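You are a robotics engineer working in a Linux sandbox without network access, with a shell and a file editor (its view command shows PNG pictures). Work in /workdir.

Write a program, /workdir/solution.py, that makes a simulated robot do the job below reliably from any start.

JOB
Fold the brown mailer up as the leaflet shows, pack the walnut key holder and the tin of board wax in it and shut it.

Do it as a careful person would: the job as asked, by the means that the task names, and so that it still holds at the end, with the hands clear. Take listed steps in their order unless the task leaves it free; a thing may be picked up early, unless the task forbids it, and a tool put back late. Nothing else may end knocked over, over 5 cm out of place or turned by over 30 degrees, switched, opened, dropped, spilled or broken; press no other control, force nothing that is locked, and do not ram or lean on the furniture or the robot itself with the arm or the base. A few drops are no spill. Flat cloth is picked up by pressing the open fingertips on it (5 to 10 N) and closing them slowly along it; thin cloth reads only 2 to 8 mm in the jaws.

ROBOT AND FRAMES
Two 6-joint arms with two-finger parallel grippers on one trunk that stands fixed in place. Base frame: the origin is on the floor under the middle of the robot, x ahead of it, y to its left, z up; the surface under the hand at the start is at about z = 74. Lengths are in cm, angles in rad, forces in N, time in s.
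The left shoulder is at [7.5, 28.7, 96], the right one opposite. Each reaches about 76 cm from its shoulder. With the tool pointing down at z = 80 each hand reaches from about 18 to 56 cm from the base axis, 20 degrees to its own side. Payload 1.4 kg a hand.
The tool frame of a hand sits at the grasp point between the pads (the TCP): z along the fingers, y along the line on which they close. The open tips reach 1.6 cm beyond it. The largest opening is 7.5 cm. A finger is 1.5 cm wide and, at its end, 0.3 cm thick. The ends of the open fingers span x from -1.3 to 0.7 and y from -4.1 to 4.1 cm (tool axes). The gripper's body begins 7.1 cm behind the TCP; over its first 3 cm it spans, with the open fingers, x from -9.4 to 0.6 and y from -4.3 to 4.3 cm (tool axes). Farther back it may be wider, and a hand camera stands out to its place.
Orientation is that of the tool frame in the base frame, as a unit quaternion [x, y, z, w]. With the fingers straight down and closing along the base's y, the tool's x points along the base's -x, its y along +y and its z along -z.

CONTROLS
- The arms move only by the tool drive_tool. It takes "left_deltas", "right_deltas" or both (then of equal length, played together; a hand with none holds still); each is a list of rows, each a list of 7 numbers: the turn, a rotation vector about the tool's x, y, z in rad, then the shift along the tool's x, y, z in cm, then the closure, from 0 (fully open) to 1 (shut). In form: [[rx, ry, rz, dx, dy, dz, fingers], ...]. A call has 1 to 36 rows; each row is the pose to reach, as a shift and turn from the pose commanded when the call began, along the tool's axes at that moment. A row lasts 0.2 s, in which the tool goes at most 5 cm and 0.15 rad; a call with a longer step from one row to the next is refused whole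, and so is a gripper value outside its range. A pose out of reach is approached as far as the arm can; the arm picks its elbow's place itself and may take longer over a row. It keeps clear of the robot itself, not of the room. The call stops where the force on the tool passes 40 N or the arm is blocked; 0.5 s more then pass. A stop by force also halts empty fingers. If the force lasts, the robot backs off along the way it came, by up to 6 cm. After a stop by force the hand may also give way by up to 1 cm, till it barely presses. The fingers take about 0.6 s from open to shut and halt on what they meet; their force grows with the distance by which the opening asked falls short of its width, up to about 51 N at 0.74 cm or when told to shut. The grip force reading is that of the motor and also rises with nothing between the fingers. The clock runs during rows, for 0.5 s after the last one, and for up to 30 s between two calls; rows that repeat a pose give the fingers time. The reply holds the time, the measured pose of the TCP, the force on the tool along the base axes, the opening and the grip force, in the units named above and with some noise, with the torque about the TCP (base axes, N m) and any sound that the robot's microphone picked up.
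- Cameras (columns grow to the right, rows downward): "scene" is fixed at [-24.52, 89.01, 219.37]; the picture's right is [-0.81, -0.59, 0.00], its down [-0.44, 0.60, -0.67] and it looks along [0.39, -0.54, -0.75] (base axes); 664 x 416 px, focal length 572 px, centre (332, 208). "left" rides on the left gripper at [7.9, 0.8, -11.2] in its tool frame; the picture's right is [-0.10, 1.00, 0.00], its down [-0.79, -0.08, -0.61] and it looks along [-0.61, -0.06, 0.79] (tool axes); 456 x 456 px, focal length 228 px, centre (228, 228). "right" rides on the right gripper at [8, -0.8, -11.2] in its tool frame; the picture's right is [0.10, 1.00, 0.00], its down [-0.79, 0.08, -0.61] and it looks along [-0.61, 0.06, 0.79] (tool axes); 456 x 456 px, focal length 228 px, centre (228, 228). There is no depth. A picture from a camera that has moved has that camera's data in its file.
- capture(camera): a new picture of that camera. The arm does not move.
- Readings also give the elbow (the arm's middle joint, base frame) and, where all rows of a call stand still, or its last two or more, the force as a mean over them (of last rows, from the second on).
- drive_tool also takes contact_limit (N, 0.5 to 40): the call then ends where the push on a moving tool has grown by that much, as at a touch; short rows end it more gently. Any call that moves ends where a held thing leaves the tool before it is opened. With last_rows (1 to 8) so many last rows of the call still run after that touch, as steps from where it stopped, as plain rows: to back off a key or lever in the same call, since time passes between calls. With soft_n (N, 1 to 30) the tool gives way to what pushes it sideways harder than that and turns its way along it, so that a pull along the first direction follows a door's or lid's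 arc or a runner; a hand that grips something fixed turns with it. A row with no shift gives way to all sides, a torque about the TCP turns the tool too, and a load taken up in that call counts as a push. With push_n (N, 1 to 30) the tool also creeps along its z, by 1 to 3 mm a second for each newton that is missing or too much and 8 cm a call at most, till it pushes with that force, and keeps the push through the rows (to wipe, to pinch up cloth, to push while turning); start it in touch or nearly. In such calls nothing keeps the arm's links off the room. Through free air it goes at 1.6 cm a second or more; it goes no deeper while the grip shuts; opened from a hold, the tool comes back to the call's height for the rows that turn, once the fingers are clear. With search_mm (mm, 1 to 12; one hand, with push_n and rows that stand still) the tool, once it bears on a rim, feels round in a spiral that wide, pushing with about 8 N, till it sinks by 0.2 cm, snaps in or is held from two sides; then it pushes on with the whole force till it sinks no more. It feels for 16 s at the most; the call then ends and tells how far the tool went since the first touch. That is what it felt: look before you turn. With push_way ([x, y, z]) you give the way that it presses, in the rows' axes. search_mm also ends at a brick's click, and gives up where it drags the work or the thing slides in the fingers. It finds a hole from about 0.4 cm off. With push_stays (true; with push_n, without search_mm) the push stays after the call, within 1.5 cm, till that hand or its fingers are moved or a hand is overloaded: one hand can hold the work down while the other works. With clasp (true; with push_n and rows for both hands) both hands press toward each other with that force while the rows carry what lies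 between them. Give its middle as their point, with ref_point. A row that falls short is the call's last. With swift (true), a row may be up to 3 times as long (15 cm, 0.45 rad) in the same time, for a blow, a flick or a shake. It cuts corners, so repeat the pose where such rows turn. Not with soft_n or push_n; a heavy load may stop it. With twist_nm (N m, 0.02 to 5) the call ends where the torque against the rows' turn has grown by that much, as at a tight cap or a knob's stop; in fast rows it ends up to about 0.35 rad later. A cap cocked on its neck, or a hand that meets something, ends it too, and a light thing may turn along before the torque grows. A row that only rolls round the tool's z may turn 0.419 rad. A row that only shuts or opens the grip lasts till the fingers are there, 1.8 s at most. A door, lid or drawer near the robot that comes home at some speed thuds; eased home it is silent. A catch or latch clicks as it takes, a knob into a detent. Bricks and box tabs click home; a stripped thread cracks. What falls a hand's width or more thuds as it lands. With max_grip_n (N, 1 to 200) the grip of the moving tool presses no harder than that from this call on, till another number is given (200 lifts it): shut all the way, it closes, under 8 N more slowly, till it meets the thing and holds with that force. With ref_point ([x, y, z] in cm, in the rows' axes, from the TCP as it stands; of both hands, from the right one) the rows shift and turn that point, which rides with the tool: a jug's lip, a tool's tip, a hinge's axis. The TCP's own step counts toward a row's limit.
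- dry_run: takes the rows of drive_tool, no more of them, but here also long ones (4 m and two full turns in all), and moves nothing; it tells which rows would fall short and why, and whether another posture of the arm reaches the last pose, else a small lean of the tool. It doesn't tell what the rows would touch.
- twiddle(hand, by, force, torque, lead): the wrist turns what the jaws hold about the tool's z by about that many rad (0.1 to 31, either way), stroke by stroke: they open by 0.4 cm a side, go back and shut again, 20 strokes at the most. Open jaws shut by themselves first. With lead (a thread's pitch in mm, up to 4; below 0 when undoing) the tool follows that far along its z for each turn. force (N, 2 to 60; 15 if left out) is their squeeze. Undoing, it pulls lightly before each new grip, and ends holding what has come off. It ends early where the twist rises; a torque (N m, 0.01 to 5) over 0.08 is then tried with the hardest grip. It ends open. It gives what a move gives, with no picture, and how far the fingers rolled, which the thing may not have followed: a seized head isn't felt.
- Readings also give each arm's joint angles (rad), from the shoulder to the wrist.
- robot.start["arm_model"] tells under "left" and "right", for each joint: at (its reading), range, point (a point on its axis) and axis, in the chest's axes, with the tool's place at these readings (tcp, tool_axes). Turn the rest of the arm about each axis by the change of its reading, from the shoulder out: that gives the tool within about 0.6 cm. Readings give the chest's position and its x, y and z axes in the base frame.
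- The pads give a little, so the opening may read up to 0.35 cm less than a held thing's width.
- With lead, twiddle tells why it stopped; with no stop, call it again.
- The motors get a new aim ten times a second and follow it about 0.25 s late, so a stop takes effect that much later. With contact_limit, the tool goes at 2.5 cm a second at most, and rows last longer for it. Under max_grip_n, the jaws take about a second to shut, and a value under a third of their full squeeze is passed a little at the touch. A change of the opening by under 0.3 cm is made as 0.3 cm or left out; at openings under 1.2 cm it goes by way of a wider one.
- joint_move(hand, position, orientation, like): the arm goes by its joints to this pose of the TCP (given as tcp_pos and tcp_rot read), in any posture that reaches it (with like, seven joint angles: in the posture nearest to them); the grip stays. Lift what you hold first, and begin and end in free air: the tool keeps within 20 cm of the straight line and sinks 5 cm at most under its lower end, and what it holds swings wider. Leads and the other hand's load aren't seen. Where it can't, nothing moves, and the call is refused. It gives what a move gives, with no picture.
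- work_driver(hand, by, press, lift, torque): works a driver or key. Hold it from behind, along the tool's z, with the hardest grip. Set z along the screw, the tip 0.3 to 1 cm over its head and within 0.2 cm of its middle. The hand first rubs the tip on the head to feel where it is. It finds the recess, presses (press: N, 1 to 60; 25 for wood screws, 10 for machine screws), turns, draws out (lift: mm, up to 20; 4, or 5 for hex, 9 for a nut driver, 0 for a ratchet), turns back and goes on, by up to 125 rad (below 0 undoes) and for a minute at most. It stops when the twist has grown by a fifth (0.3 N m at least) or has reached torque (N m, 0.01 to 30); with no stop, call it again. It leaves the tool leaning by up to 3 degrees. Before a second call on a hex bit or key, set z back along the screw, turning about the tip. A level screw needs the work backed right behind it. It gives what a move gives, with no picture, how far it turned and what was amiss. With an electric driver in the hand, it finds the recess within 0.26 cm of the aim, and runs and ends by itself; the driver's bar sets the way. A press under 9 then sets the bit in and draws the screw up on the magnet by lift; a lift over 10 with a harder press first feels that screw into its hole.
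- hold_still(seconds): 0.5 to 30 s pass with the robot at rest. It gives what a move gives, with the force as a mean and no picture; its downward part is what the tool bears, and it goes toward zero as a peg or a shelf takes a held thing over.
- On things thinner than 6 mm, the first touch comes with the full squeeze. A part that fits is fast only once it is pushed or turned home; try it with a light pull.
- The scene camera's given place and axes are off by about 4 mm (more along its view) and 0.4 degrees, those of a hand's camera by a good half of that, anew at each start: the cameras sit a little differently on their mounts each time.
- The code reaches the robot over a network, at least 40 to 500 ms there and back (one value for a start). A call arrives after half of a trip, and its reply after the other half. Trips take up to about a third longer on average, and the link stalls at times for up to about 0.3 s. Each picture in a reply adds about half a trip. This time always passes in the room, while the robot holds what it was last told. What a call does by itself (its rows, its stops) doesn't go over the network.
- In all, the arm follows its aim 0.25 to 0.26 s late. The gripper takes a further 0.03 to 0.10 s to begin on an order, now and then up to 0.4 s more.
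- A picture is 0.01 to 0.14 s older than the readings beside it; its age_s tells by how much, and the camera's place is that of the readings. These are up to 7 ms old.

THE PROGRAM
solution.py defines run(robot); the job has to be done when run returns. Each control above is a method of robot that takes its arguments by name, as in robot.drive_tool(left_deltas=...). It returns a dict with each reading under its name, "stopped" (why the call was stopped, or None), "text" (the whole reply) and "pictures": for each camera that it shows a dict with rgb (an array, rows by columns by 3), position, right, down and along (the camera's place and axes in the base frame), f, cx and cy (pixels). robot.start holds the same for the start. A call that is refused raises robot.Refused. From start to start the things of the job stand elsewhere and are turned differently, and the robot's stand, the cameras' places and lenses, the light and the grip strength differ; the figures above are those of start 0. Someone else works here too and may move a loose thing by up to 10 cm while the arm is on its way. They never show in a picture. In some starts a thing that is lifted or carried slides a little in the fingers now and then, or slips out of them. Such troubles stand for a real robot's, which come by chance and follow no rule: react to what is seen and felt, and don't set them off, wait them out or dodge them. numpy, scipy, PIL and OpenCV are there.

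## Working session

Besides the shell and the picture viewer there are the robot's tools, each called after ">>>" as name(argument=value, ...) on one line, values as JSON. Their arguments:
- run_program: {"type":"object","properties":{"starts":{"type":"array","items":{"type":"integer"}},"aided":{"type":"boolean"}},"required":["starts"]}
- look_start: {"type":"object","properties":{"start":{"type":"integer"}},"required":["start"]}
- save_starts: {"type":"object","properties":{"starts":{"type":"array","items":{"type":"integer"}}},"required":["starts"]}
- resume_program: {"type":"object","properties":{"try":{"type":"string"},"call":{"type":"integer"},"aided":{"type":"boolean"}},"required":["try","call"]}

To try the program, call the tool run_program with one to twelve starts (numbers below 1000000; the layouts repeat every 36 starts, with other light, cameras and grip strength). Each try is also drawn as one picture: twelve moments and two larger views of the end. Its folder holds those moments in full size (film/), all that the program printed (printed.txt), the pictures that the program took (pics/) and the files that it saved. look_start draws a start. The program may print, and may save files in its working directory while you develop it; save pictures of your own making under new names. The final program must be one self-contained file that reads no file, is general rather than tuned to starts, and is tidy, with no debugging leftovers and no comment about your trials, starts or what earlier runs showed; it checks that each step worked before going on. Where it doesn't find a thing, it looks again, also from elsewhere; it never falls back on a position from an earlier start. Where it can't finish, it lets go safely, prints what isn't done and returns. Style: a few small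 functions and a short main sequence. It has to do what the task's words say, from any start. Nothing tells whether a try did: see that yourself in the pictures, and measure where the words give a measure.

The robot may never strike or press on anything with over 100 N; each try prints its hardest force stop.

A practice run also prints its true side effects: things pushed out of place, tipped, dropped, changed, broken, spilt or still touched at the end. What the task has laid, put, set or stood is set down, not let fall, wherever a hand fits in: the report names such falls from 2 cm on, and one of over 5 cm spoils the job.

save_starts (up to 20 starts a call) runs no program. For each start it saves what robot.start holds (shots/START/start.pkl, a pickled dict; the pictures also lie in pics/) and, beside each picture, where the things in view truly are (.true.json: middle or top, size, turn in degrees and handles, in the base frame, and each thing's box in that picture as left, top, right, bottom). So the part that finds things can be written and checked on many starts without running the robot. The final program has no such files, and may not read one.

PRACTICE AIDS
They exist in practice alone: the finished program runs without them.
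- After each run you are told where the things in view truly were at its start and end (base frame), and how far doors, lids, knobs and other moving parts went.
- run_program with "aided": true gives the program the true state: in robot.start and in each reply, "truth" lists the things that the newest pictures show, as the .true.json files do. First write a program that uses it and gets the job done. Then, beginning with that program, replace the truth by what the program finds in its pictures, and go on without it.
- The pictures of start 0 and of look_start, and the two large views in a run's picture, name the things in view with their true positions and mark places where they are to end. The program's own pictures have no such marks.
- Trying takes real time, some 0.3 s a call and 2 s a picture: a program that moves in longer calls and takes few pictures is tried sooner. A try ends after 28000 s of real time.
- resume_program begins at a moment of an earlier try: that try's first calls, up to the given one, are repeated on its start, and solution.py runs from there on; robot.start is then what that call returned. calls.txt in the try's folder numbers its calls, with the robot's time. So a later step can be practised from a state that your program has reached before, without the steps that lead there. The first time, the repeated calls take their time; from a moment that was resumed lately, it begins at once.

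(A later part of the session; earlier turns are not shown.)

```bash
cd /workdir && cat src/g_*.py
```

```text
def tipped(mailer, degrees):
    """The mailer with its floor raised about the front crease."""
    return mailer.moved(spin=turn(mailer.way(1, 0, 0), degrees), about=mailer.at(0, -5.9, 0))


def leaning(hand, spot):
    """A tool that points down at the spot, leaning toward its shoulder, with the camera on that side."""
    home = (hand.pivots[1] - spot) * (1, 1, 0)
    return axes(-UP - np.tan(np.radians(np.interp(np.linalg.norm(home), (26, 36, 42, 56), (8, 23, 23, 37)))) * unit(home), home)


def slide_blank(cell, goal):
    """Press both hands on the flat blank and slide it a stroke nearer to the goal."""
    mailer, middle = cell.mailer, vec(0, 5, 0.15)
    shift, spin = 1.15 * (goal.at(*middle) - mailer.at(*middle)), np.clip(1.5 * wrapped(goal.yaw - mailer.yaw), -60, 60)  # the fingertips slip
    across, press = bearing(90 - spin / 2), -6 * UP
    spots = {hand: mailer.at(*middle) - 10.5 * hand.side * across for hand in cell.hands.values()}
    cell.move({hand: [swing(hand, dict(at=spot + 7 * UP, tool=leaning(hand, spot)), 0), dict(at=spot + 1.5 * UP)] for hand, spot in spots.items()})
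    cell.move({hand: [dict(at=spot, rows=3), dict(push=press, rows=2)] for hand, spot in spots.items()})
    states = [mailer.moved(shift * min(2 * k, 1), turn(UP, spin * k ** 2), mailer.at(*middle)) for k in np.linspace(0, 1, 13)]
    ways = {hand: [state.at(*mailer.axes.T @ (spot - mailer.place)) for state in states] for hand, spot in spots.items()}
    cell.move({hand: [dict(at=spot, tool=leaning(hand, spot), push=press + 4 * unit(spot - last + 0.001), rows=2) for last, spot in zip(way, way[1:])]
               for hand, way in ways.items()}, 5)
    cell.move({hand: [dict(at=hand.pose()[0], rows=2), dict(at=hand.pose()[0] + 7 * UP, gap=7.5)] for hand in spots})
    cell.mailer = mailer.moved(0.8 * shift, turn(UP, 0.6 * spin), mailer.at(*middle))
    cell.look(2, 8)


def pinch_up_front(cell):
    """Press one finger on the front crease, pinch the wall's edge with the other and roll the wall off the table."""
    hand, mailer = cell.left, cell.mailer
    tool, crease = axes(mailer.way(0, 0.035, -1), mailer.way(-1, 0, 0)), mailer.way(-1, 0, 0)
    inner, press = np.sign(tool[:, 1] @ mailer.way(0, 1, 0)), -24 * UP
    cell.move({hand: [dict(at=mailer.at(-4, -5.7, 3), tool=tool, point=(0, inner * 3.5, 1.6), gap=7, rows=5)]}, max_grip_n=200)
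    cell.look()
    cell.move({hand: [dict(at=mailer.at(-4, -5.7, 0.6))]}, 1)
    cell.settle(hand)
    cell.move({hand: [dict(at=mailer.at(-4, -5.7, 0.15), rows=3), dict(point=(0, inner * 2, 1.6), push=press, rows=8)]}, 0.5)
    cell.move({hand: [dict(gap=0, at=hand.aimed()[0] + mailer.way(0, 0.25, 0), push=press, rows=2)]}, max_grip_n=16)
    cell.move({hand: [dict(point=(0, inner * (hand.width / 2 + 0.1), 1.6), push=press, rows=3), dict(tool=turn(crease, 6) @ tool, push=press)]}, 1)
    cell.move({hand: [dict(tool=turn(crease, 32) @ tool, push=press)]}, 1, max_grip_n=10)
    cell.move({hand: [dict(gap=7.5, rows=4), dict(at=hand.aimed()[0] + mailer.way(0, -3, 5))]}, max_grip_n=200)
    hand.trim = np.zeros(6)
    cell.mailer = mailer.bent('front', 10)
    cell.look(0.7, 2, creases={'front': 6})


def pin(cell, hand, u, v, azimuth, lean, gap):
    """Press both open fingertips on the floor, the hand leaning to its own side."""
    pose, force = dict(at=cell.mailer.at(u, v, 0.15), tool=slanted(cell.mailer, hand.side, azimuth, lean), point=(0.6, 0, 1.6)), 18
    cell.move({hand: [swing(hand, backed(pose, 11), gap), backed(pose, 1.5)]})
    cell.move({hand: [pose, dict(push=-force * UP, rows=5)]}, 0.7)


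def unpin(cell, hand):
    at, tool = hand.aimed()
    cell.move({hand: [dict(rows=4), dict(at=at - 9 * tool[:, 2])]})


def scoop_front(cell):
    """Slide one finger under the edge of the front wall, raise the wall on it and close on it."""
    hand, mailer = cell.left, cell.mailer
    tool = hold_pose(mailer.bent('front', 58), face_grip('front', -1, 0, 0, 118, -90))['tool']

    def under(angle, depth):
        """The lower finger lies this deep under the wall's edge."""
        wall = mailer.bent('front', angle)
        lift = wall.frame('front')[0] @ vec(0, 4, (11 + 0.35 * angle) / 6)
        return dict(at=wall.on('front', -3.5, -12.2, -0.15) + depth * mailer.bent('front', 58).frame('front')[0][:, 1], push=lift)

    lower = -np.sign(tool[2, 1])
    before = dict(at=under(mailer['front'], 0)['at'] + mailer.way(0, -1.4, 0.4), tool=tool, point=(0.6, lower * 2, 1.6))
    cell.move({hand: [swing(hand, dict(before, at=backed(before, 1)['at'] + 3 * UP), 4), before]})
    pin(cell, cell.right, 7, 0, -50, 38, 4.5)
    cell.look(creases={'front': 2})
    mailer, rest = cell.mailer, cell.mailer['front']
    depth = min((6.3 * np.sin(np.radians(rest)) - 0.16) / np.sin(np.radians(58)), 2.6)
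    start = under(rest, depth)['at']
    cell.move({hand: [dict(at=start + mailer.way(0, -1.5, 0.15))]}, 1)
    cell.settle(hand)
    cell.move({hand: [dict(at=start + mailer.way(0, -1, 0)), dict(at=start + mailer.way(0, 0.4, 0))]}, 0.4)
    cell.note('under', hand)
    cell.move({hand: [under(a, np.interp(a, (10, 40, 58), (depth, depth + 0.3, 2.9))) for a in sweep(rest, 58, 5)]}, 0.7)
    cell.mailer = mailer.bent('front', 55)
    cell.look(creases={'front': 8})
    cell.note('raised', hand)
    cell.move({hand: [dict(gap=0, point=(0.6, lower * 0.15, 1.6), push=hand.push, rows=5)]})
    shut(cell, hand, 'front')


def crease_front(cell):
    """Bend the held front wall far over, so that it stays up, and learn how much of a bend the card keeps."""
    hand, flat = cell.left, cell.mailer.laid()
    carry(cell, [flat.bent('front', a) for a in sweep(flat['front'], 145)], 7)
    cell.mailer = flat.bent('front', 138)
    cell.look(1, 3, 0.3, {'front': 6})
    bent, flat = cell.mailer['front'], cell.mailer.laid()
    cell.note('bent', hand)
    carry(cell, [flat.bent('front', a) for a in sweep(bent, rest_angle(cell, bent))])
    set_down(cell, cell.benched(-55, 3, cell.bench[1] - 2))
    let_go(cell, hand)
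    stand_by(cell, hand)
    cell.look(1, 3, 0.1, {'front': 9})
    cell.keeps = np.clip(cell.mailer['front'] / (bent - FOLD_GIVES), 0.56, 0.78)


def fold_front(cell, hand):
    """Slide the blank to the working place, get hold of its front wall and crease that."""
    goal = cell.benched(-55, 4)
    for _ in range(16):
        if np.linalg.norm(cell.mailer.place - goal.place) < 2.5 and abs(wrapped(cell.mailer.yaw - goal.yaw)) < 7:
            break
        slide_blank(cell, goal)
        cell.note('slid')
    else:
        raise Stuck('the blank does not slide')
    cell.move({cell.right: [lookout(cell.right, cell.mailer.place, elevation=34, distance=52)]})
    for _ in range(4):
        if cell.mailer['front'] < 8:
            pinch_up_front(cell)
            cell.note('pinch')
    if cell.mailer['front'] < 8:
        raise Stuck('the front wall stays flat')
    scoop_front(cell)
    unpin(cell, cell.right)
    stand_by(cell, cell.right)
    set_down(cell, cell.benched(-55, 4))
    cell.look(1, 3, 0.1, {'front': 4})
    note_hold(cell, hand, 'front')
    crease_front(cell)


def pitch(mailer):
    return np.degrees(np.arcsin(mailer.axes[2, 1]))


def take_back_ear(cell):
    """Hold the blank off the table by its front wall, and grip its left back ear."""
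    ear, flat = ('back ear', -1), cell.mailer.laid()
    aloft = tipped(cell.benched(-48, 3, min(cell.bench[1] + 2, 14)).bent('front', flat['front'] - 40), 10).moved(4 * UP)
    carry(cell, [flat.moved(2 * UP)] + between(flat.moved(2 * UP), aloft))
    for _ in range(3):
        cell.look(0.5, 2, 0.5, {'back': 2}, {'front': 10})
        cell.note('lifted', cell.right)
        if abs(pitch(cell.mailer) - 11) < 4:
            break
        carry(cell, [tipped(cell.mailer, 11 - pitch(cell.mailer))])
    _, spot, facing = face_grip(ear, -1, 12.8, 9.3, -143, 90)
    fork(cell, cell.left, (ear, spot - 0.9 * UP, turn((0, 1, 0), 25) @ facing), 4.5)
    cell.note('forked', cell.left)
    cell.mailer = cell.mailer.bent(ear, 25).hung('front', cell.mailer['front'] + 8)
    shut(cell, cell.left, ear, lift=0.3, creases={ear: 6, 'back': 4}, hung={'front': 7})
    cell.note('ear', cell.left)
    carry(cell, between(cell.mailer, tipped(cell.mailer.laid().bent('back', 0).bent('front', 65), 22)))
    let_go(cell, cell.right, back=4.5)
    stand_by(cell, cell.right)
    cell.mailer = cell.mailer.bent('front', flat['front'] - 15)
    cell.look(1, 3, 0.7, {'front': 6, 'back': 4, ear: 5})


def crease_back(cell, most):
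    hand, ear, start = cell.left, ('back ear', -1), cell.mailer.laid()

    def state(angle):
        swung = start.moved(spin=turn(UP, np.interp(angle, (40, 130), (0, -74 - start.yaw))), about=start.at(-9.8, -5.9, 0))
        return tipped(swung, np.interp(angle, (0, 50, 90, 130), (22, 8, 5, 0))).bent('back', angle).bent(ear, np.interp(angle, (0, 40, 100, 160), (25, 20, 0, -33)))

    for part in ((0, 70), (70, most)):
        carry(cell, [state(a) for a in sweep(*part)], 5)
        cell.look(1, 3, 0.7, {'back': 7, 'lid': 2, ear: 6})
        cell.note('back', hand)
    bent, flat = cell.mailer['back'], cell.mailer.laid()
    carry(cell, between(flat, tipped(cell.benched(-86), 2).bent('back', rest_angle(cell, bent)).bent(ear, -10)))
    let_go(cell, hand)
    stand_by(cell, hand)
    cell.look(1, 3, 0.2, {'back': 7, 'lid': 3, ear: 7, ('back ear', 1): 7, ('wing', -1): 5})


def fold_back(cell, hand):
    take(cell, cell.right, face_grip('front', 1, 3, -9.5, 122, -90))
    take_back_ear(cell)
    crease_back(cell, min(bend_for(cell, 89), 163))


def stand_front(cell, hand):
    bring(cell, hand, cell.benched(-86))
    pin(cell, cell.left, -6.5, 1.2, -4, 40, 0)
    push_over(cell, hand, 'front', 19, {0: (6, -10.5, -50, 24, -60)}, 91, others={('front ear', side): 18 for side in (1, -1)})


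def for_sides(cell, y=None):
    """The mailer laid so far out that a wrist has room between it and the trunk."""
    return cell.benched(-90, max(41.5 - cell.bench[0], 0), y)


def turn_ears_in(cell, hand):
    hold_front(cell, cell.other(hand))
    bear_down(cell, cell.benched(-105 if hand is cell.right else -90))
    push_over(cell, hand, ('back ear', hand.side), 6, {0: (13.4, 8.9, 0, 55, 90), 60: (13.4, 8.4, 0, 55, 90), 100: (13.4, 7.9, -40, 55, 90), 140: (13.4, 7.4, -40, 55, 90)}, 83)
    if hand is cell.right:
        stand_by(cell, hand)
        bear_down(cell, for_sides(cell))
    push_over(cell, hand, ('front ear', hand.side), 6, {0: (13.8, -8.6, -22, 45, 0), 90: (13.8, -8.2, -22, 45, 0), 148: (13.8, -7.8, 0, 45, 0)}, 83)


def hold_front(cell, hand, heading=128):
    take(cell, hand, face_grip('front', hand.side, 5.5 - (heading - 128) / 9, -9.7, heading, -90))


def bear_down(cell, goal):
    """Slide the mailer to a place by its front wall, and press it on the table there."""
    carry(cell, between(cell.mailer, goal.bent('front', 88)), 1)
    carry(cell, [cell.mailer], 8)
    cell.look(1, 3, 0.1, {'front': 4})


def bring(cell, hand, goal, within=3.5):
    """Slide the mailer to a place, unless it lies near it already."""
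    if np.linalg.norm(cell.mailer.place - goal.place) > within or abs(wrapped(cell.mailer.yaw - goal.yaw)) > 3 * within:
        hold_front(cell, hand)
        bear_down(cell, goal)
        let_go(cell, hand)
        stand_by(cell, hand)


def rolled(mailer, side, outer, over):
    """With a side wall raised by one angle and its inner half bent over by another."""
    return mailer.bent(('outer', side), outer).bent(('top', side), over / 2).bent(('inner', side), over / 2)


def round_wall(state, side, pitch=None, gap=0.0, depth=4.2, height=None, lean=25, v=-1):
    """The step that sets the upper finger on a side's inner wall; the other is a gap below it, or on the outer wall."""
    upper = state.on(('inner', side), side * (16.8 + depth), v, -CARD / 2)
    if height:
        across = upper - state.on(('outer', side), side * (9.82 + height), v, -CARD / 2)
        gap, across = np.linalg.norm(across), unit(across)
    else:
        across = state.way(-side * np.sin(np.radians(pitch)), 0, np.cos(np.radians(pitch)))
    back = state.way(0, 1, 0)
    tool = axes(side * np.cross(across, back) + np.tan(np.radians(lean)) * back, -back)
    return dict(at=upper - across * max(gap / 2, 0.3), tool=tool, point=TIP, gap=gap)


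def hold_back_ear(cell, hand):
    """Grip a back ear and press it on the floor, which stands the back wall upright."""
    take(cell, hand, face_grip(('back ear', hand.side), hand.side, 12.4, 8.7, -137, 90))
    carry(cell, between(cell.mailer, cell.mailer.laid().bent('back', 90).bent(('back ear', hand.side), 88)), 3)
    carry(cell, [cell.mailer.bent('back', 92)], 8)
    cell.look(0.5, 2, 0.1, {'front': 4, 'back': 5})


def hold_side(cell, hand):
    """Grip a finished side wall from above."""
    panel, spot, facing = face_grip(('outer', hand.side), hand.side, 13, -1, 155, 90)
    take(cell, hand, (panel, spot + WALL / 2 * UP, facing))
    carry(cell, between(cell.mailer, for_sides(cell)), 1)
    cell.look(0.5, 2, 0.1, {'back': 4})


def raise_side(cell, hand):
    """Tilt the mailer by the other hand, and bring the shut fingers under the side wall."""
    side, flat = hand.side, cell.mailer.laid()
    tilted = flat.moved(spin=turn(flat.way(0, -side, 0), 10), about=flat.at(-9.8 * side, 0, 0)).bent(('outer', -side), flat['outer', -side] + 10 * (flat['outer', -side] < 45))
    under = dict(round_wall(flat, side, 28), at=flat.at(21 * side, -1, 1.6))
    cell.move({hand: [swing(hand, backed(dict(under, at=under['at'] + 1.5 * UP), 9), 0)]})
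    carry(cell, between(flat, tilted), 4)
    cell.mailer = tilted.bent(('outer', side), flat['outer', side] - 4)
    cell.look(0.5, 1.5, 0.5, {('outer', side): 3, ('outer', -side): 3, 'back': 3})
    cell.note('tilted')
    cell.move({hand: [dict(under, at=under['at'] + flat.way(4 * side, 0, 0.5)), under, round_wall(rolled(flat, side, 20, 10), side, 28)]}, 1.5)
    carry(cell, between(cell.mailer.bent(('outer', side), 0), flat), 8)
    cell.mailer = rolled(flat, side, 20, 12)
    cell.look(0.5, 1.5, 0.1, {('outer', side): 8, ('top', side): 4, ('inner', side): 4, 'back': 3})
    cell.note('raised', hand)


def stand_side(cell, hand):
    """Swing a side wall up, opening the fingers on the way so that the lower one comes behind its outer half.

    While the wall shoves the ears aside they push close to its top crease, which else would give way."""
    side, flat = hand.side, cell.mailer.laid()
    way = (20, 0, 2.5, 14), (24, 0, 0.8, 12), (32, 0, 0.6, 12), (40, 0, 0.8, 12), (50, 3.3, 2.2, 20), (60, 6, 2.4, 25), (70, 7.3, 2.4, 25), (80, 7.3, 2.4, 25)
    cell.move({hand: [dict(round_wall(rolled(flat, side, a, 0.4 * a), side, 27, gap, depth, lean=lean), rows=2) for a, gap, depth, lean in way]}, 1.5)
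    cell.mailer = rolled(flat, side, 80, 12)


def stand_sprung_side(cell, hand):
    """Swing up a side wall that has sprung open, with the lower finger behind its outer half."""
    side, flat = hand.side, cell.mailer.laid()
    tool = round_wall(flat, side, 30)['tool']
    steps = [dict(at=rolled(flat, side, a, 0).on(('outer', side), 13.6 * side, -1, -CARD), tool=tool, point=TIP - vec(0, 3.75, 0) * np.sign(tool[2, 1]), rows=2)
             for a in sweep(flat['outer', side] - 15, 88)]
    approach(cell, hand, steps[0], 7.5, 6)
    cell.move({hand: steps}, 1.5)
    cell.mailer = rolled(flat, side, 85, 104)


def roll_side(cell, hand, sprung):
    """Roll a side wall's inner half over between the fingers, pressing its top flat on the way."""
    side, flat = hand.side, cell.mailer.laid()

    def step(angle):
        depth, height = np.interp(angle, (55, 90, 150), (3.7, 3.9, 4.8)), np.interp(angle, (55, 90, 150), (2.2, 2, 1.6))
        if sprung and angle < 120:  # its inner half gives nothing to push against
            return dict(round_wall(rolled(flat, side, 92, angle + 25), side, depth=3, height=3.3), rows=2)
        return dict(round_wall(rolled(flat, side, 90, angle), side, depth=depth, height=height), push=-np.interp(angle, (40, 90), (0, 4)) * UP, rows=2)

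    on_top = round_wall(rolled(flat, side, 90, 170).bent(('inner', side), 40), side, depth=2.3, height=2.2)
    cell.move({hand: [step(a) for a in sweep(45, 95)] + [dict(on_top, push=-force * UP, rows=5) for force in (4, 14)] + [step(a) for a in sweep(120, 150)]}, 1.5)
    cell.see('rolled', hand)


def squeeze_side(cell, hand):
    """Squeeze a rolled wall's halves together, and press its top with the palm till the tabs click into their slots."""
    side, flat = hand.side, cell.mailer.laid()

    def astride(gap, height):
        return dict(round_wall(flat, side, 89, lean=50), at=flat.at((10.05 - max(gap, 1) / 2) * side, 2.3, height), gap=gap, rows=4)

    cell.clicked = False
    cell.move({hand: [astride(3, 3), astride(0, 3)]}, 1.5)
    cell.see('shut', hand)
    cell.move({hand: [dict(rows=2)]}, max_grip_n=3)
    for force in (10, 18, 26):
        if not cell.clicked:
            cell.move({hand: [dict(astride(0, 1.7), push=-force * UP)]}, 1.5)
            cell.see('pressed', hand)
    cell.mailer = rolled(cell.mailer, side, 90, 180)
    note_lock(cell, hand)
    let_go(cell, hand, 4, 4, 5)
    cell.look(0.5, 1.5, 0.1, {('outer', side): 35})
    cell.note('squeezed', hand)
    if cell.mailer['outer', side] < 75:
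        cell.mailer = cell.mailer.bent(('top', side), 40).bent(('inner', side), 64)
        raise Stuck('the side wall has sprung back')


def seat_side(cell, hand):
    """Press on the top of a rolled wall till its tabs have clicked home."""
    for v, most in ((-0.5, 22), (1.5, 28), (-1, 28)):
        pose = dict(round_wall(cell.mailer.laid(), hand.side, 36), at=cell.mailer.laid().at(8 * hand.side, v, 6.3))
        cell.move({hand: [dict(at=hand.aimed()[0] + 3 * UP, gap=0), swing(hand, dict(pose, at=pose['at'] + 5 * UP), 0), dict(pose, at=pose['at'] + 2 * UP)]})
        cell.move({hand: [dict(pose, push=-force * UP, rows=4) for force in (4, 12, most, most)]}, 1)
        cell.move({hand: [dict(rows=3), dict(at=pose['at'] + 6 * UP)]})
        note_lock(cell, hand)
        if locked(cell, hand):
            return
    raise Stuck('the tabs do not click home')


def note_lock(cell, hand):
    if cell.clicked:
        cell.fasten(*[(name, hand.side) for name in ('outer', 'top', 'inner', 'front ear', 'back ear')])


def locked(cell, hand):
    return ('outer', hand.side) in cell.fast


def fold_side(cell, hand):
    """Fold and lock a side wall. Till the first is locked, the other hand has to hold the back wall up."""
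    holder = cell.other(hand)
    first = not locked(cell, holder)
    bring(cell, holder, for_sides(cell))
    (hold_back_ear if first else hold_side)(cell, holder)
    sprung = cell.mailer['outer', hand.side] > 35
    if not sprung:
        raise_side(cell, hand)
    if first:  # an upright back wall would jam the rising side wall with its ear, and then rub on its end
        carry(cell, between(cell.mailer, cell.mailer.bent('back', 80)), 5, (0, 5.9))
    (stand_sprung_side if sprung else stand_side)(cell, hand)
    cell.look(1, 5, 0.1, {**{(name, hand.side): 5 for name in ('outer', 'top', 'inner')}, 'back': 2, ('back ear', holder.side): 6})
    cell.note('stood', hand)
    carry(cell, [cell.mailer.bent('back', 87) if first else cell.mailer], 6, first and (0, 5.9))
    roll_side(cell, hand, sprung)
    squeeze_side(cell, hand)
    if not first and cell.bench[1] > MIDDLE + 4:
        stand_by(cell, hand)
        carry(cell, between(cell.mailer, for_sides(cell, MIDDLE)), 1)
        cell.look(1, 3)
    seat_side(cell, hand)
```

```bash
cd /workdir && cat src/a_*.py src/d_*.py src/e_*.py
```

```text
import copy
import re
from collections import Counter
from contextlib import suppress
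from itertools import product

import cv2
import numpy as np
from scipy.spatial.transform import Rotation

TABLE = 74.0
CARD = 0.3
WALL = 0.67  # between the two halves of a side wall
MIDDLE = 6.0  # the y at which both hands work well over the box
UP = np.array([0.0, 0.0, 1.0])


def vec(*v):
    return np.array(v, float)


def unit(v):
    v = np.asarray(v, float)
    return v / np.linalg.norm(v)


def skew(a):
    return np.array([[0, -a[2], a[1]], [a[2], 0, -a[0]], [-a[1], a[0], 0]])


def rot(rotvec):
    return cv2.Rodrigues(np.asarray(rotvec, float))[0]


def rotvec(matrix):
    return Rotation.from_matrix(matrix).as_rotvec()


def turn(axis, degrees):
    return rot(unit(axis) * np.radians(degrees))


def axes(z, x):
    """The orientation with this z axis and an x axis as near to x as can be."""
    z = unit(z)
    x = unit(np.asarray(x, float) - z * np.dot(x, z))
    return np.column_stack([x, np.cross(z, x), z])


def bearing(azimuth, elevation=0.0):
    return turn(UP, azimuth) @ turn((0, -1, 0), elevation)[:, 0]


def wrapped(degrees):
    return (degrees + 180) % 360 - 180


JOINTS = [0, 1, 3, 4, 5, 6]
STIFFNESS = vec(8000, 8000, 8000, 1000, 1000, 1000)  # N cm per rad, of the motors
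GIVE = vec(0.1, 0.06, 0.06, 0.1, 0.1, 0.1)  # how much more each joint yields than its motor reads
LAG = vec(0.0045, 0.015, 0.009, 0.009, 0.01, 0.008)  # rad by which friction holds each joint back
MOST_BEYOND = 11  # cm that a command may lie beyond the tool, before the robot takes the arm for blocked
TIP = vec(0, 0, 1.6)
HAND_CORNERS = vec((8.8, 0, -12), (0, 4.5, -5), (0, -4.5, -5), (-9, 4.5, -6), (-9, -4.5, -6), (-4, 0, -16))
TRUNK = 16.4, 86.7  # x and z of the upper front edge of the plate that bears the arms


class Stuck(Exception):
    """A step can't be done."""


class Hand:
    """One arm: its kinematics, what is known of their errors, and the pose it is aimed at."""

    def __init__(self, start, name):
        model, chest = start['arm_model'][name], vec(*start['chest position'])
        self.name, self.side = name, 1 if name == 'right' else -1
        self.zero, self.limits = np.array(model['at'])[JOINTS], np.array(model['range'])[JOINTS]
        self.pivots, self.hinges = np.array(model['point'])[JOINTS] + chest, np.array([unit(model['axis'][j]) for j in JOINTS])
        self.home = model['tcp'] + chest, Rotation.from_matrix(np.array(model['tool_axes']).T).as_matrix()
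        self.errors = np.zeros(18)  # joint offsets; shift and turn of the camera on its mount; and of the arm's base
        self.errors[16] = -0.014
        self.read(start)
        eye, camera = camera_pose(start['pictures'][name])
        self.mount = self.read_pose[1].T @ (eye - self.read_pose[0]), self.read_pose[1].T @ camera
        self.sent, self.sent_joints, self.play, self.trim = self.read_pose, self.joints, np.zeros(6), np.zeros(6)
        self.aim, self.point, self.push, self.gap = self.true_joints(self.joints), TIP, np.zeros(3), 7.5
        self.adrift = False  # whether the robot may have another aim than was sent
        self.hold = None  # the panel in its fingers, and where and how they lie on it
        self.load = None  # or the item

    def read(self, reply):
        self.read_pose = vec(*reply[self.name + '_tcp_pos']), Rotation.from_quat(reply[self.name + '_tcp_rot']).as_matrix()
        self.joints = self.solve(*self.read_pose, np.array(reply[self.name + '_joint angles'])[JOINTS])[0]
        self.width = reply[self.name + '_grip_width']

    def chain(self, joints):
        """The tool's place and axes, and each joint's place and axis."""
        spin, shift, pivots, hinges = np.eye(3), np.zeros(3), [], []
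        for hinge, pivot, angle in zip(self.hinges, self.pivots, joints - self.zero):
            pivots.append(spin @ pivot + shift)
            hinges.append(spin @ hinge)
            bend = rot(hinge * angle)
            spin, shift = spin @ bend, shift + spin @ (pivot - bend @ pivot)
        return spin @ self.home[0] + shift, spin @ self.home[1], np.array(pivots), np.array(hinges)

    def jacobian(self, joints, point=np.zeros(3)):
        place, tool, pivots, hinges = self.chain(joints)
        return np.vstack([np.cross(hinges, place + tool @ point - pivots).T, hinges.T])

    def solve(self, place, tool, joints, low=-np.inf, high=np.inf):
        """Joint angles for a tool pose, near the given ones, and by how much it is missed (cm, rad).

        Where a joint would pass its limit, the fingertips keep their place and the tool leans."""
        for _ in range(30):
            at, facing, pivots, hinges = self.chain(joints)
            tip, free = at + facing @ TIP, np.ones(6)
            error, slope = np.r_[place + tool @ TIP - tip, cv2.Rodrigues(tool @ facing.T)[0].ravel()], np.vstack([np.cross(hinges, tip - pivots).T, hinges.T])
            for _ in range(2):
                weighted = (slope * free).T * vec(1, 1, 1, 16, 16, 16)
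                step = np.linalg.solve(weighted @ (slope * free) + 0.02 * np.eye(6), weighted @ error)
                free = free * ~(((joints <= low) & (step < 0)) | ((joints >= high) & (step > 0)))
            joints = np.clip(joints + step * 0.3 / max(0.3, np.abs(step).max()), low, high)
            if np.abs(step).max() < 1e-4:
                break
        return joints, np.linalg.norm(error.reshape(2, 3), axis=1)

    def droop(self, joints):
        """By how much the arm's weight bends its joints beyond the readings."""
        place, tool, pivots, hinges = self.chain(joints)
        weights = [(2, pivots[1:3].mean(0), 13), (3, pivots[2:4].mean(0), 10), (4, pivots[3:5].mean(0), 4.5), (6, place + tool @ vec(-4, 0, -10), 10)]
        torque = sum(-weight * np.cross(hinges, middle - pivots)[:, 2] * (np.arange(6) < count) for count, middle, weight in weights)
        return GIVE * torque / STIFFNESS

    def true_joints(self, joints):
        return joints + self.errors[:6] + self.droop(joints)

    def placed(self, joints):
        """The tool's true pose at these true joint angles."""
        (place, tool), base = self.chain(joints)[:2], rot(self.errors[15:])
        return self.pivots[1] + self.errors[12:15] + base @ (place - self.pivots[1]), base @ tool

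    def reach(self, place, tool, joints):
        """The true joint angles for a true pose of the tool, and whether the arm gets there or nearly."""
        base, limits = rot(-self.errors[15:]), (self.limits + (0.06, -0.06)).T + self.errors[:6]
        joints, miss = self.solve(self.pivots[1] + base @ (place - self.errors[12:15] - self.pivots[1]), base @ tool, joints, *limits)
        return joints, bool(np.all(miss < (0.5, 0.3)))

    def posture(self, at, tool, point=TIP):
        """The joint angles that bring a point of the tool to a pose, or None where there are none."""
        found = [self.reach(at - tool @ vec(*point), tool, vec(0.5, 0.8, 1.2, 0.8, 1.57, roll)) for roll in (0.0, 1.5, -1.5)]
        return min((joints for joints, reached in found if reached), key=lambda joints: np.abs(self.placed(joints)[1] - tool).sum(), default=None)

    def fits(self, at, tool, slack):
        """Whether the fingertips get to a pose, leaning by no more than the slack, with the hand clear of the trunk."""
        joints = self.posture(at, tool)
        if joints is None or joints[2] < 0.3:
            return False
        place, facing = self.placed(joints)
        x, _, z = (place + HAND_CORNERS @ facing.T).T
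        return np.linalg.norm(rotvec(facing @ tool.T)) < slack and np.hypot((x - TRUNK[0]).clip(0), (z - TRUNK[1]).clip(0)).min() > 3.2

    def actual(self, joints):
        """The true joint angles at these readings, under the present command."""
        return self.true_joints(joints) - GIVE * (self.sent_joints - joints)

    def pose(self, point=None):
        """Where a point of the tool truly is, and the tool's axes."""
        place, tool = self.placed(self.actual(self.joints))
        return place + tool @ (self.point if point is None else point), tool

    def aimed(self, point=None):
        place, tool = self.placed(self.aim)
        return place + tool @ (self.point if point is None else point), tool

    def force(self):
        """The force with which the tool's point presses, judged by how far the joints lag."""
        slope = self.jacobian(self.joints, self.point)[:3].T / (LAG * STIFFNESS)[:, None]
        return np.linalg.lstsq(slope, (self.sent_joints - self.trim - self.joints) / LAG, rcond=None)[0]

    def camera(self, joints):
        """The camera's true pose at these readings, and how it changes with the errors."""
        joints, offset = self.actual(joints), self.mount[0] + self.errors[6:9]
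        place, tool = self.placed(joints)
        eye, by_base = place + tool @ offset, np.eye(6)
        by_base[:3, 3:] = skew(self.pivots[1] - eye)
        return eye, tool @ rot(self.errors[9:12]) @ self.mount[1], np.hstack([self.jacobian(joints, offset), np.kron(np.eye(2), tool), by_base])

    def command(self, joints, push):
        """The joint angles to ask for, so that the arm truly gets to these and presses with this force."""
        self.play = np.clip(self.play + (joints - self.aim) / 0.002, -1, 1)
        self.aim, self.push = joints, push
        beyond = self.jacobian(joints, self.point)[:3].T @ push / STIFFNESS
        beyond *= MOST_BEYOND / max(MOST_BEYOND, np.linalg.norm(self.jacobian(joints)[:3] @ beyond))
        asked = 2 * joints - self.true_joints(joints) + (beyond + 0.8 * LAG * self.play) * (1 + GIVE) + self.trim
        return np.clip(asked, *(self.limits + (0.02, -0.02)).T)

    def plan(self, steps, speed):
        """Rows of (joint angles, gap) through the steps: dicts with any of at, tool, point, gap, push, rows, joints."""
        rows = []
        for step in steps:
            self.point, self.gap = vec(*step.get('point', self.point)), step.get('gap', self.gap)
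            (place, tool), joints, push = self.aimed(), self.aim, self.push
            if 'joints' in step:
                way = [joints + (step['joints'] - joints) * k for k in shares(np.abs(step['joints'] - joints).max() / 0.04 / speed)]
            else:
                shift, spin = step.get('at', place) - place, rotvec(step.get('tool', tool) @ tool.T)
                way = []
                for k in shares(max(np.linalg.norm(shift) / speed, np.linalg.norm(spin) * 25 / speed, step.get('rows', 1))):
                    facing = rot(spin * k) @ tool
                    joints, reached = self.reach(place + shift * k - facing @ self.point, facing, joints)
                    if not reached:
                        raise Stuck(f'the {self.name} hand does not reach {np.round(place + shift * k, 1)}')
                    way.append(joints)
            more = vec(*step.get('push', (0, 0, 0))) - push
            rows += [(self.command(q, push + more * k), self.gap) for q, k in zip(way, shares(len(way)))]
        return self.spaced(rows)

    def spaced(self, rows):
        """The rows, with more put between those that are too far apart."""
        spaced, last = [], self.sent_joints
        for joints, gap in rows:
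            change = self.jacobian((joints + last) / 2) @ (joints - last)
            parts = shares(max(np.linalg.norm(change[:3]) / 4.4, np.linalg.norm(change[3:]) / 0.13))
            spaced += [(last + (joints - last) * k, gap) for k in parts]
            last = joints
        return spaced

    def deltas(self, rows):
        place, tool = self.sent
        poses = [self.chain(joints)[:2] for joints, _ in rows]
        self.sent, self.sent_joints = poses[-1], rows[-1][0]
        return [np.r_[rotvec(tool.T @ facing), tool.T @ (at - place), np.clip(1 - gap / 7.5, 0, 1)].tolist() for (at, facing), (_, gap) in zip(poses, rows)]

    def resumed(self, rows):
        """The rows that are left, to go on with them from where the arm was stopped."""
        rows = rows or [(self.sent_joints, self.gap)]
        self.sent, self.sent_joints, self.adrift = self.read_pose, self.joints, True
        return self.spaced(rows)

    def halted(self, joints):
        """Note that a move has ended early, with about these joint angles asked for."""
        self.sent, self.sent_joints, self.adrift = self.chain(joints)[:2], joints, True
        self.aim, self.push = self.true_joints(self.joints), np.zeros(3)


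def shares(count):
    count = max(1, int(np.ceil(count)))
    return np.arange(1, count + 1) / count


STATE = {'mailer': slice(0, 22), 'left': slice(22, 40), 'right': slice(40, 58), 'scene': slice(58, 64)}
ARM_DOUBT = [0.012, 0.012, 0.012, 0.025, 0.025, 0.06] + [0.25] * 3 + [0.003] * 3 + [0.7, 0.4, 0.2, 0.002, 0.006, 0.002]
PICTURE_DOUBT = vec(0.06, 0.06, 0.06, 0.003, 0.003, 0.003)


class Cell:
    """The robot, and what its pictures have told of the mailer and of its own errors."""

    def __init__(self, robot):
        self.robot = robot
        self.hands = {name: Hand(robot.start, name) for name in ('left', 'right')}
        self.left, self.right = self.hands.values()
        self.scene_errors, self.mailer, self.table = np.zeros(6), Mailer(0, 0, 0), None
        self.wares = dict(zip(self.hands.values(), wares()))
        self.bench = vec(42, 8)  # where the mailer is worked on
        self.clicked = False
        self.fast = []  # the creases that the locked side walls hold square
        self.keeps = 0.68  # the share of a hard bend that the creases keep
        self.doubt = np.diag(np.r_[np.full(22, 1e-4), ARM_DOUBT, ARM_DOUBT, [0.5] * 3, [0.007] * 3] ** 2)

    def other(self, hand):
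        return self.left if hand is self.right else self.right

    def benched(self, yaw, ahead=0.0, y=None):
        """The mailer laid at the working place, or farther ahead, or at another y."""
        return self.mailer.laid(self.bench[0] + ahead, self.bench[1] if y is None else y, yaw)

    def move(self, steps, speed=3.0, **options):
        """Take each hand of the dict through its steps, all at the same time."""
        plans = {hand: hand.plan(way, speed) for hand, way in steps.items()}
        plans = {hand: rows + rows[-1:] * 2 for hand, rows in plans.items()}
        while plans:
            count = min(max(map(len, plans.values())), 36)
            deltas = {hand.name + '_deltas': hand.deltas((rows + rows[-1:] * count)[:count]) for hand, rows in plans.items()}
            reply = self.robot.drive_tool(**deltas, **options)
            for hand in self.hands.values():
                hand.read(reply)
            self.clicked |= 'click' in str(reply.get('heard'))
            let_slip = re.search(r'row (\d+) \((\w+) hand\): the held thing left', reply['stopped'] or '')
            fell_short = re.search(r'\w+ hand out of reach.*?row (\d+).*', reply['text'])
            if let_slip and not self.hands[let_slip[2]].hold:
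                plans = {hand: hand.resumed(plans.get(hand, [])[int(let_slip[1]):]) for hand in self.hands.values()}
            elif reply['stopped']:
                for hand in self.hands.values():
                    hand.halted(hand.joints)
                raise Stuck(reply['stopped'])
            elif fell_short:
                for hand, rows in plans.items():
                    hand.halted(rows[:int(fell_short[1])][-1][0])
                raise Stuck(fell_short[0])
            else:
                plans = {hand: rows[count:] for hand, rows in plans.items() if rows[count:]}

    def anchor(self, hand):
        """Send a free hand's aim anew, in absolute terms."""
        place, tool = hand.sent
        reply = self.robot.joint_move(hand=hand.name, position=place.tolist(), orientation=Rotation.from_matrix(tool).as_quat().tolist(),
                                      like=np.insert(hand.sent_joints, 2, 0).tolist())
        hand.read(reply)
        hand.adrift = False

    def settle(self, hand, rounds=2, near=0.08):
        """Make up for what friction and weight leave between a free hand and its aim."""
        for _ in range(rounds):
            miss = hand.aim - hand.actual(hand.joints)
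            if np.linalg.norm(hand.jacobian(hand.aim, hand.point)[:3] @ miss) < near:
                break
            hand.trim = hand.trim + miss
            self.move({hand: [{}]})

    def unsure(self, place=0.0, yaw=0.0, lift=0.0, creases={}, hung={}):
        """Admit that the mailer may have moved, its creases have bent, or its floor has swung about them (cm, degrees)."""
        spread = np.zeros(len(self.doubt))
        spread[:6] = place, place, lift, lift / 8, lift / 8, np.radians(yaw)
        for name, degrees in creases.items():
            spread[5 + NAMES.index(name)] = np.radians(degrees)
        self.doubt += np.diag(spread ** 2)
        for name, degrees in hung.items():
            (point, axis), way = self.mailer.hinge(name), np.zeros(len(self.doubt))
            way[:6], way[5 + NAMES.index(name)] = np.r_[np.cross(axis, point - self.mailer.place), -axis], 1
            self.doubt += np.outer(way, way) * np.radians(degrees) ** 2

    def fasten(self, *creases):
        for name in creases:
            self.mailer, index = self.mailer.bent(name, 90), 5 + NAMES.index(name)
            self.doubt[index] = self.doubt[:, index] = 1e-8 * (np.arange(len(self.doubt)) == index)
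        self.fast += creases

    def picture(self, camera):
        """A new view, with a function that gives its camera's true pose by what is known of the errors."""
        view = View(self.robot.capture(camera=camera)['pictures'][camera])
        eye, facing = view.eye, view.axes
        if camera == 'scene':
            view.locate = lambda: (eye + self.scene_errors[:3], rot(self.scene_errors[3:]) @ facing, np.eye(6))
        else:
            hand = self.hands[camera]
            tool = facing @ hand.mount[1].T
            joints = hand.solve(eye - tool @ hand.mount[0], tool, hand.joints)[0]
            view.locate = lambda: hand.camera(joints)
        view.camera, (view.eye, view.axes, _) = camera, view.locate()
        return view

    def correct(self, step):
        self.mailer.shift(step[STATE['mailer']])
        self.scene_errors += step[STATE['scene']]
        for name, hand in self.hands.items():
            hand.errors = hand.errors + step[STATE[name]]

    def fit(self, views, rounds=(30, 20, 12, 8, 5, 3, 2, 2)):
        """Correct the mailer and the cameras, within their doubts, till its outline lies on the views' edges."""
        size = len(self.doubt)
        doubt = np.diag(np.r_[np.zeros(size), np.tile(PICTURE_DOUBT ** 2, len(views))])
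        doubt[:size, :size] = self.doubt
        prior, moved = np.linalg.inv(doubt), np.zeros(len(doubt))
        for limit in rounds:
            slopes, offsets = [np.zeros((0, len(doubt)))], [[]]
            for view, own in zip(views, np.arange(size, len(doubt)).reshape(-1, 6)):
                eye, facing, by_errors = view.locate()
                view.eye, view.axes = eye + moved[own[:3]], rot(moved[own[3:]]) @ facing
                points, pixels, normals, panels, behind = self.mailer.edges(view)
                if len(points):
                    rows = np.zeros((len(points), len(doubt)))
                    rows[:, STATE['mailer']], rows[:, own] = self.mailer.slopes(view, points, normals, panels)
                    rows[:, STATE[view.camera]] = rows[:, own] @ by_errors
                    spread = np.clip(1.5 * np.sqrt(np.sum(rows @ doubt * rows, 1)), 2, limit)
                    offset, found = best_offsets(edge_scores(view, pixels, normals, behind, 2 * limit), spread)
                    slopes.append(rows[found])
                    offsets.append(offset[found])
            slopes, offsets, step = np.vstack(slopes), np.concatenate(offsets), np.zeros(len(doubt))
            for scale in np.geomspace(limit, max(limit / 6, 0.6), 6):
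                weighted = slopes.T * (0.15 / scale ** 2 / (1 + ((offsets - slopes @ step) / scale) ** 2) ** 2)
                step = np.linalg.solve(weighted @ slopes + prior, weighted @ offsets - prior @ moved)
            self.correct(step)
            moved += step
        self.doubt = np.linalg.inv(weighted @ slopes + prior)[:size, :size]
        return np.sum(np.abs(offsets - slopes @ step) < 1.2)

    def find_fingertips(self, view):
        """Learn how a hand's camera sits on its mount from where it shows the open fingertips."""
        hand = self.hands[view.camera]
        for side in (1, -1):
            sight = vec(0.52, side * (hand.width / 2 + 0.23), 1.57) - hand.mount[0] - hand.errors[6:9]
            facing = rot(hand.errors[9:12]) @ hand.mount[1]
            x, y, depth = sight @ facing
            guess = view.centre + view.focal * vec(x, y) / depth
            seen = fingertip_pixel(view, guess)
            grad, slope = view.focal / depth * vec((1, 0, -x / depth), (0, 1, -y / depth)) @ facing.T, np.zeros((2, len(self.doubt)))
            slope[:, STATE[hand.name]][:, 6:12] = np.hstack([-grad, grad @ skew(sight)])
            sureness = np.linalg.inv(slope @ self.doubt @ slope.T + 0.6 * np.eye(2))
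            if seen is not None and (seen - guess) @ sureness @ (seen - guess) < 12:
                gain = self.doubt @ slope.T @ sureness
                self.correct(gain @ (seen - guess))
                self.doubt -= gain @ slope @ self.doubt

    def scan(self, views, span, expected, creases, hung):
        """Set each very doubtful crease to the angle that the views bear out best; the largest change."""
        before = self.mailer.angles
        for change, doubts in ((Mailer.hung, hung), (Mailer.bent, creases)):
            for name in [name for name in doubts if doubts[name] > 6]:
                angles = np.r_[self.mailer[name], expected[name] + np.arange(-2.5 * doubts[name], 2.5 * doubts[name] + 1, 3)]
                angles = angles.clip(None, 95 if name[0] == 'outer' else 180)
                guesses = [change(self.mailer, name, angle) for angle in angles]
                self.mailer = guesses[np.argmax([sum(guess.support(view, span) for view in views) for guess in guesses] - 1.5 * ((angles - expected[name]) / doubts[name]) ** 2)]
        return np.abs(self.mailer.angles - before).max()

    def match(self, views, place, yaw, lift, creases, hung):
        """Fit the mailer to the views; how well it then agrees with them."""
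        expected, doubt = self.mailer.moved(), self.doubt
        creases = {name: degrees for name, degrees in creases.items() if name not in self.fast}
        for again in range(3):
            if self.scan(views, 2 if again else 5, expected, creases, hung) < 4 and again:
                break
            self.doubt = doubt.copy()
            self.unsure(place, yaw, lift, *({name: min(degrees, 6) for name, degrees in doubts.items()} for doubts in (creases, hung)))
            self.fit(views)
        agreed, denied = self.verdict = sum(map(self.mailer.agreement, views))
        return agreed / (agreed + denied + 8)

    def belief(self):
        return self.mailer.moved(), self.doubt.copy(), self.scene_errors.copy(), self.left.errors, self.right.errors

    def believe(self, belief):
        self.mailer, self.doubt, self.scene_errors, self.left.errors, self.right.errors = copy.deepcopy(belief)

    def best_match(self, views, guesses, *doubts):
        """Fit the mailer from one guess after the other, till it agrees well with the views."""
        expected, tried = self.belief(), []
        for guess in guesses:
            self.believe(expected)
            self.mailer = guess(self.mailer)
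            tried.append((self.match(views, *doubts), self.belief()))
            if tried[-1][0] > 0.72:
                return
        share, best = max(tried, key=lambda one: one[0])
        self.believe(best if share > 0.5 else expected)
        if share <= 0.5:
            raise Stuck('the mailer is not to be seen where it should be')

    def search(self, views):
        """Find the mailer anywhere on the table, however it is turned."""
        guesses = [lambda mailer, some=some: mailer.laid(42, 6, 0).sought(some, 26, 180, 2).sought(some, 2, 6, 1) for some in [views] + [[view] for view in views]]
        self.best_match(views, guesses, 2.5, 5, 0.05, {}, {})

    def look(self, place=0.5, yaw=1.5, lift=0.05, creases={}, hung={}):
        """Find the mailer in new pictures: near where it should be, else farther off, with the scene camera too."""
        views, expected = [self.picture(camera) for camera in self.hands], self.belief()
        if self.match(views, place, yaw, lift, creases, hung) <= 0.72:
            views.append(self.picture('scene'))
            self.believe(expected)
            guesses = [lambda mailer, far=far: mailer.sought(views, *far, 1) for far in ((0, 0), (4, 18), (12, 45))]
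            self.best_match(views, guesses, 1, 3, max(lift, 0.3), {**dict.fromkeys(NAMES[1:], 3), **creases}, hung)
        if np.linalg.norm(self.mailer.place - expected[0].place) > 2.5 + 2 * place and not any(hand.hold for hand in self.hands.values()):
            raise Stuck('the mailer has moved')
        return views
```

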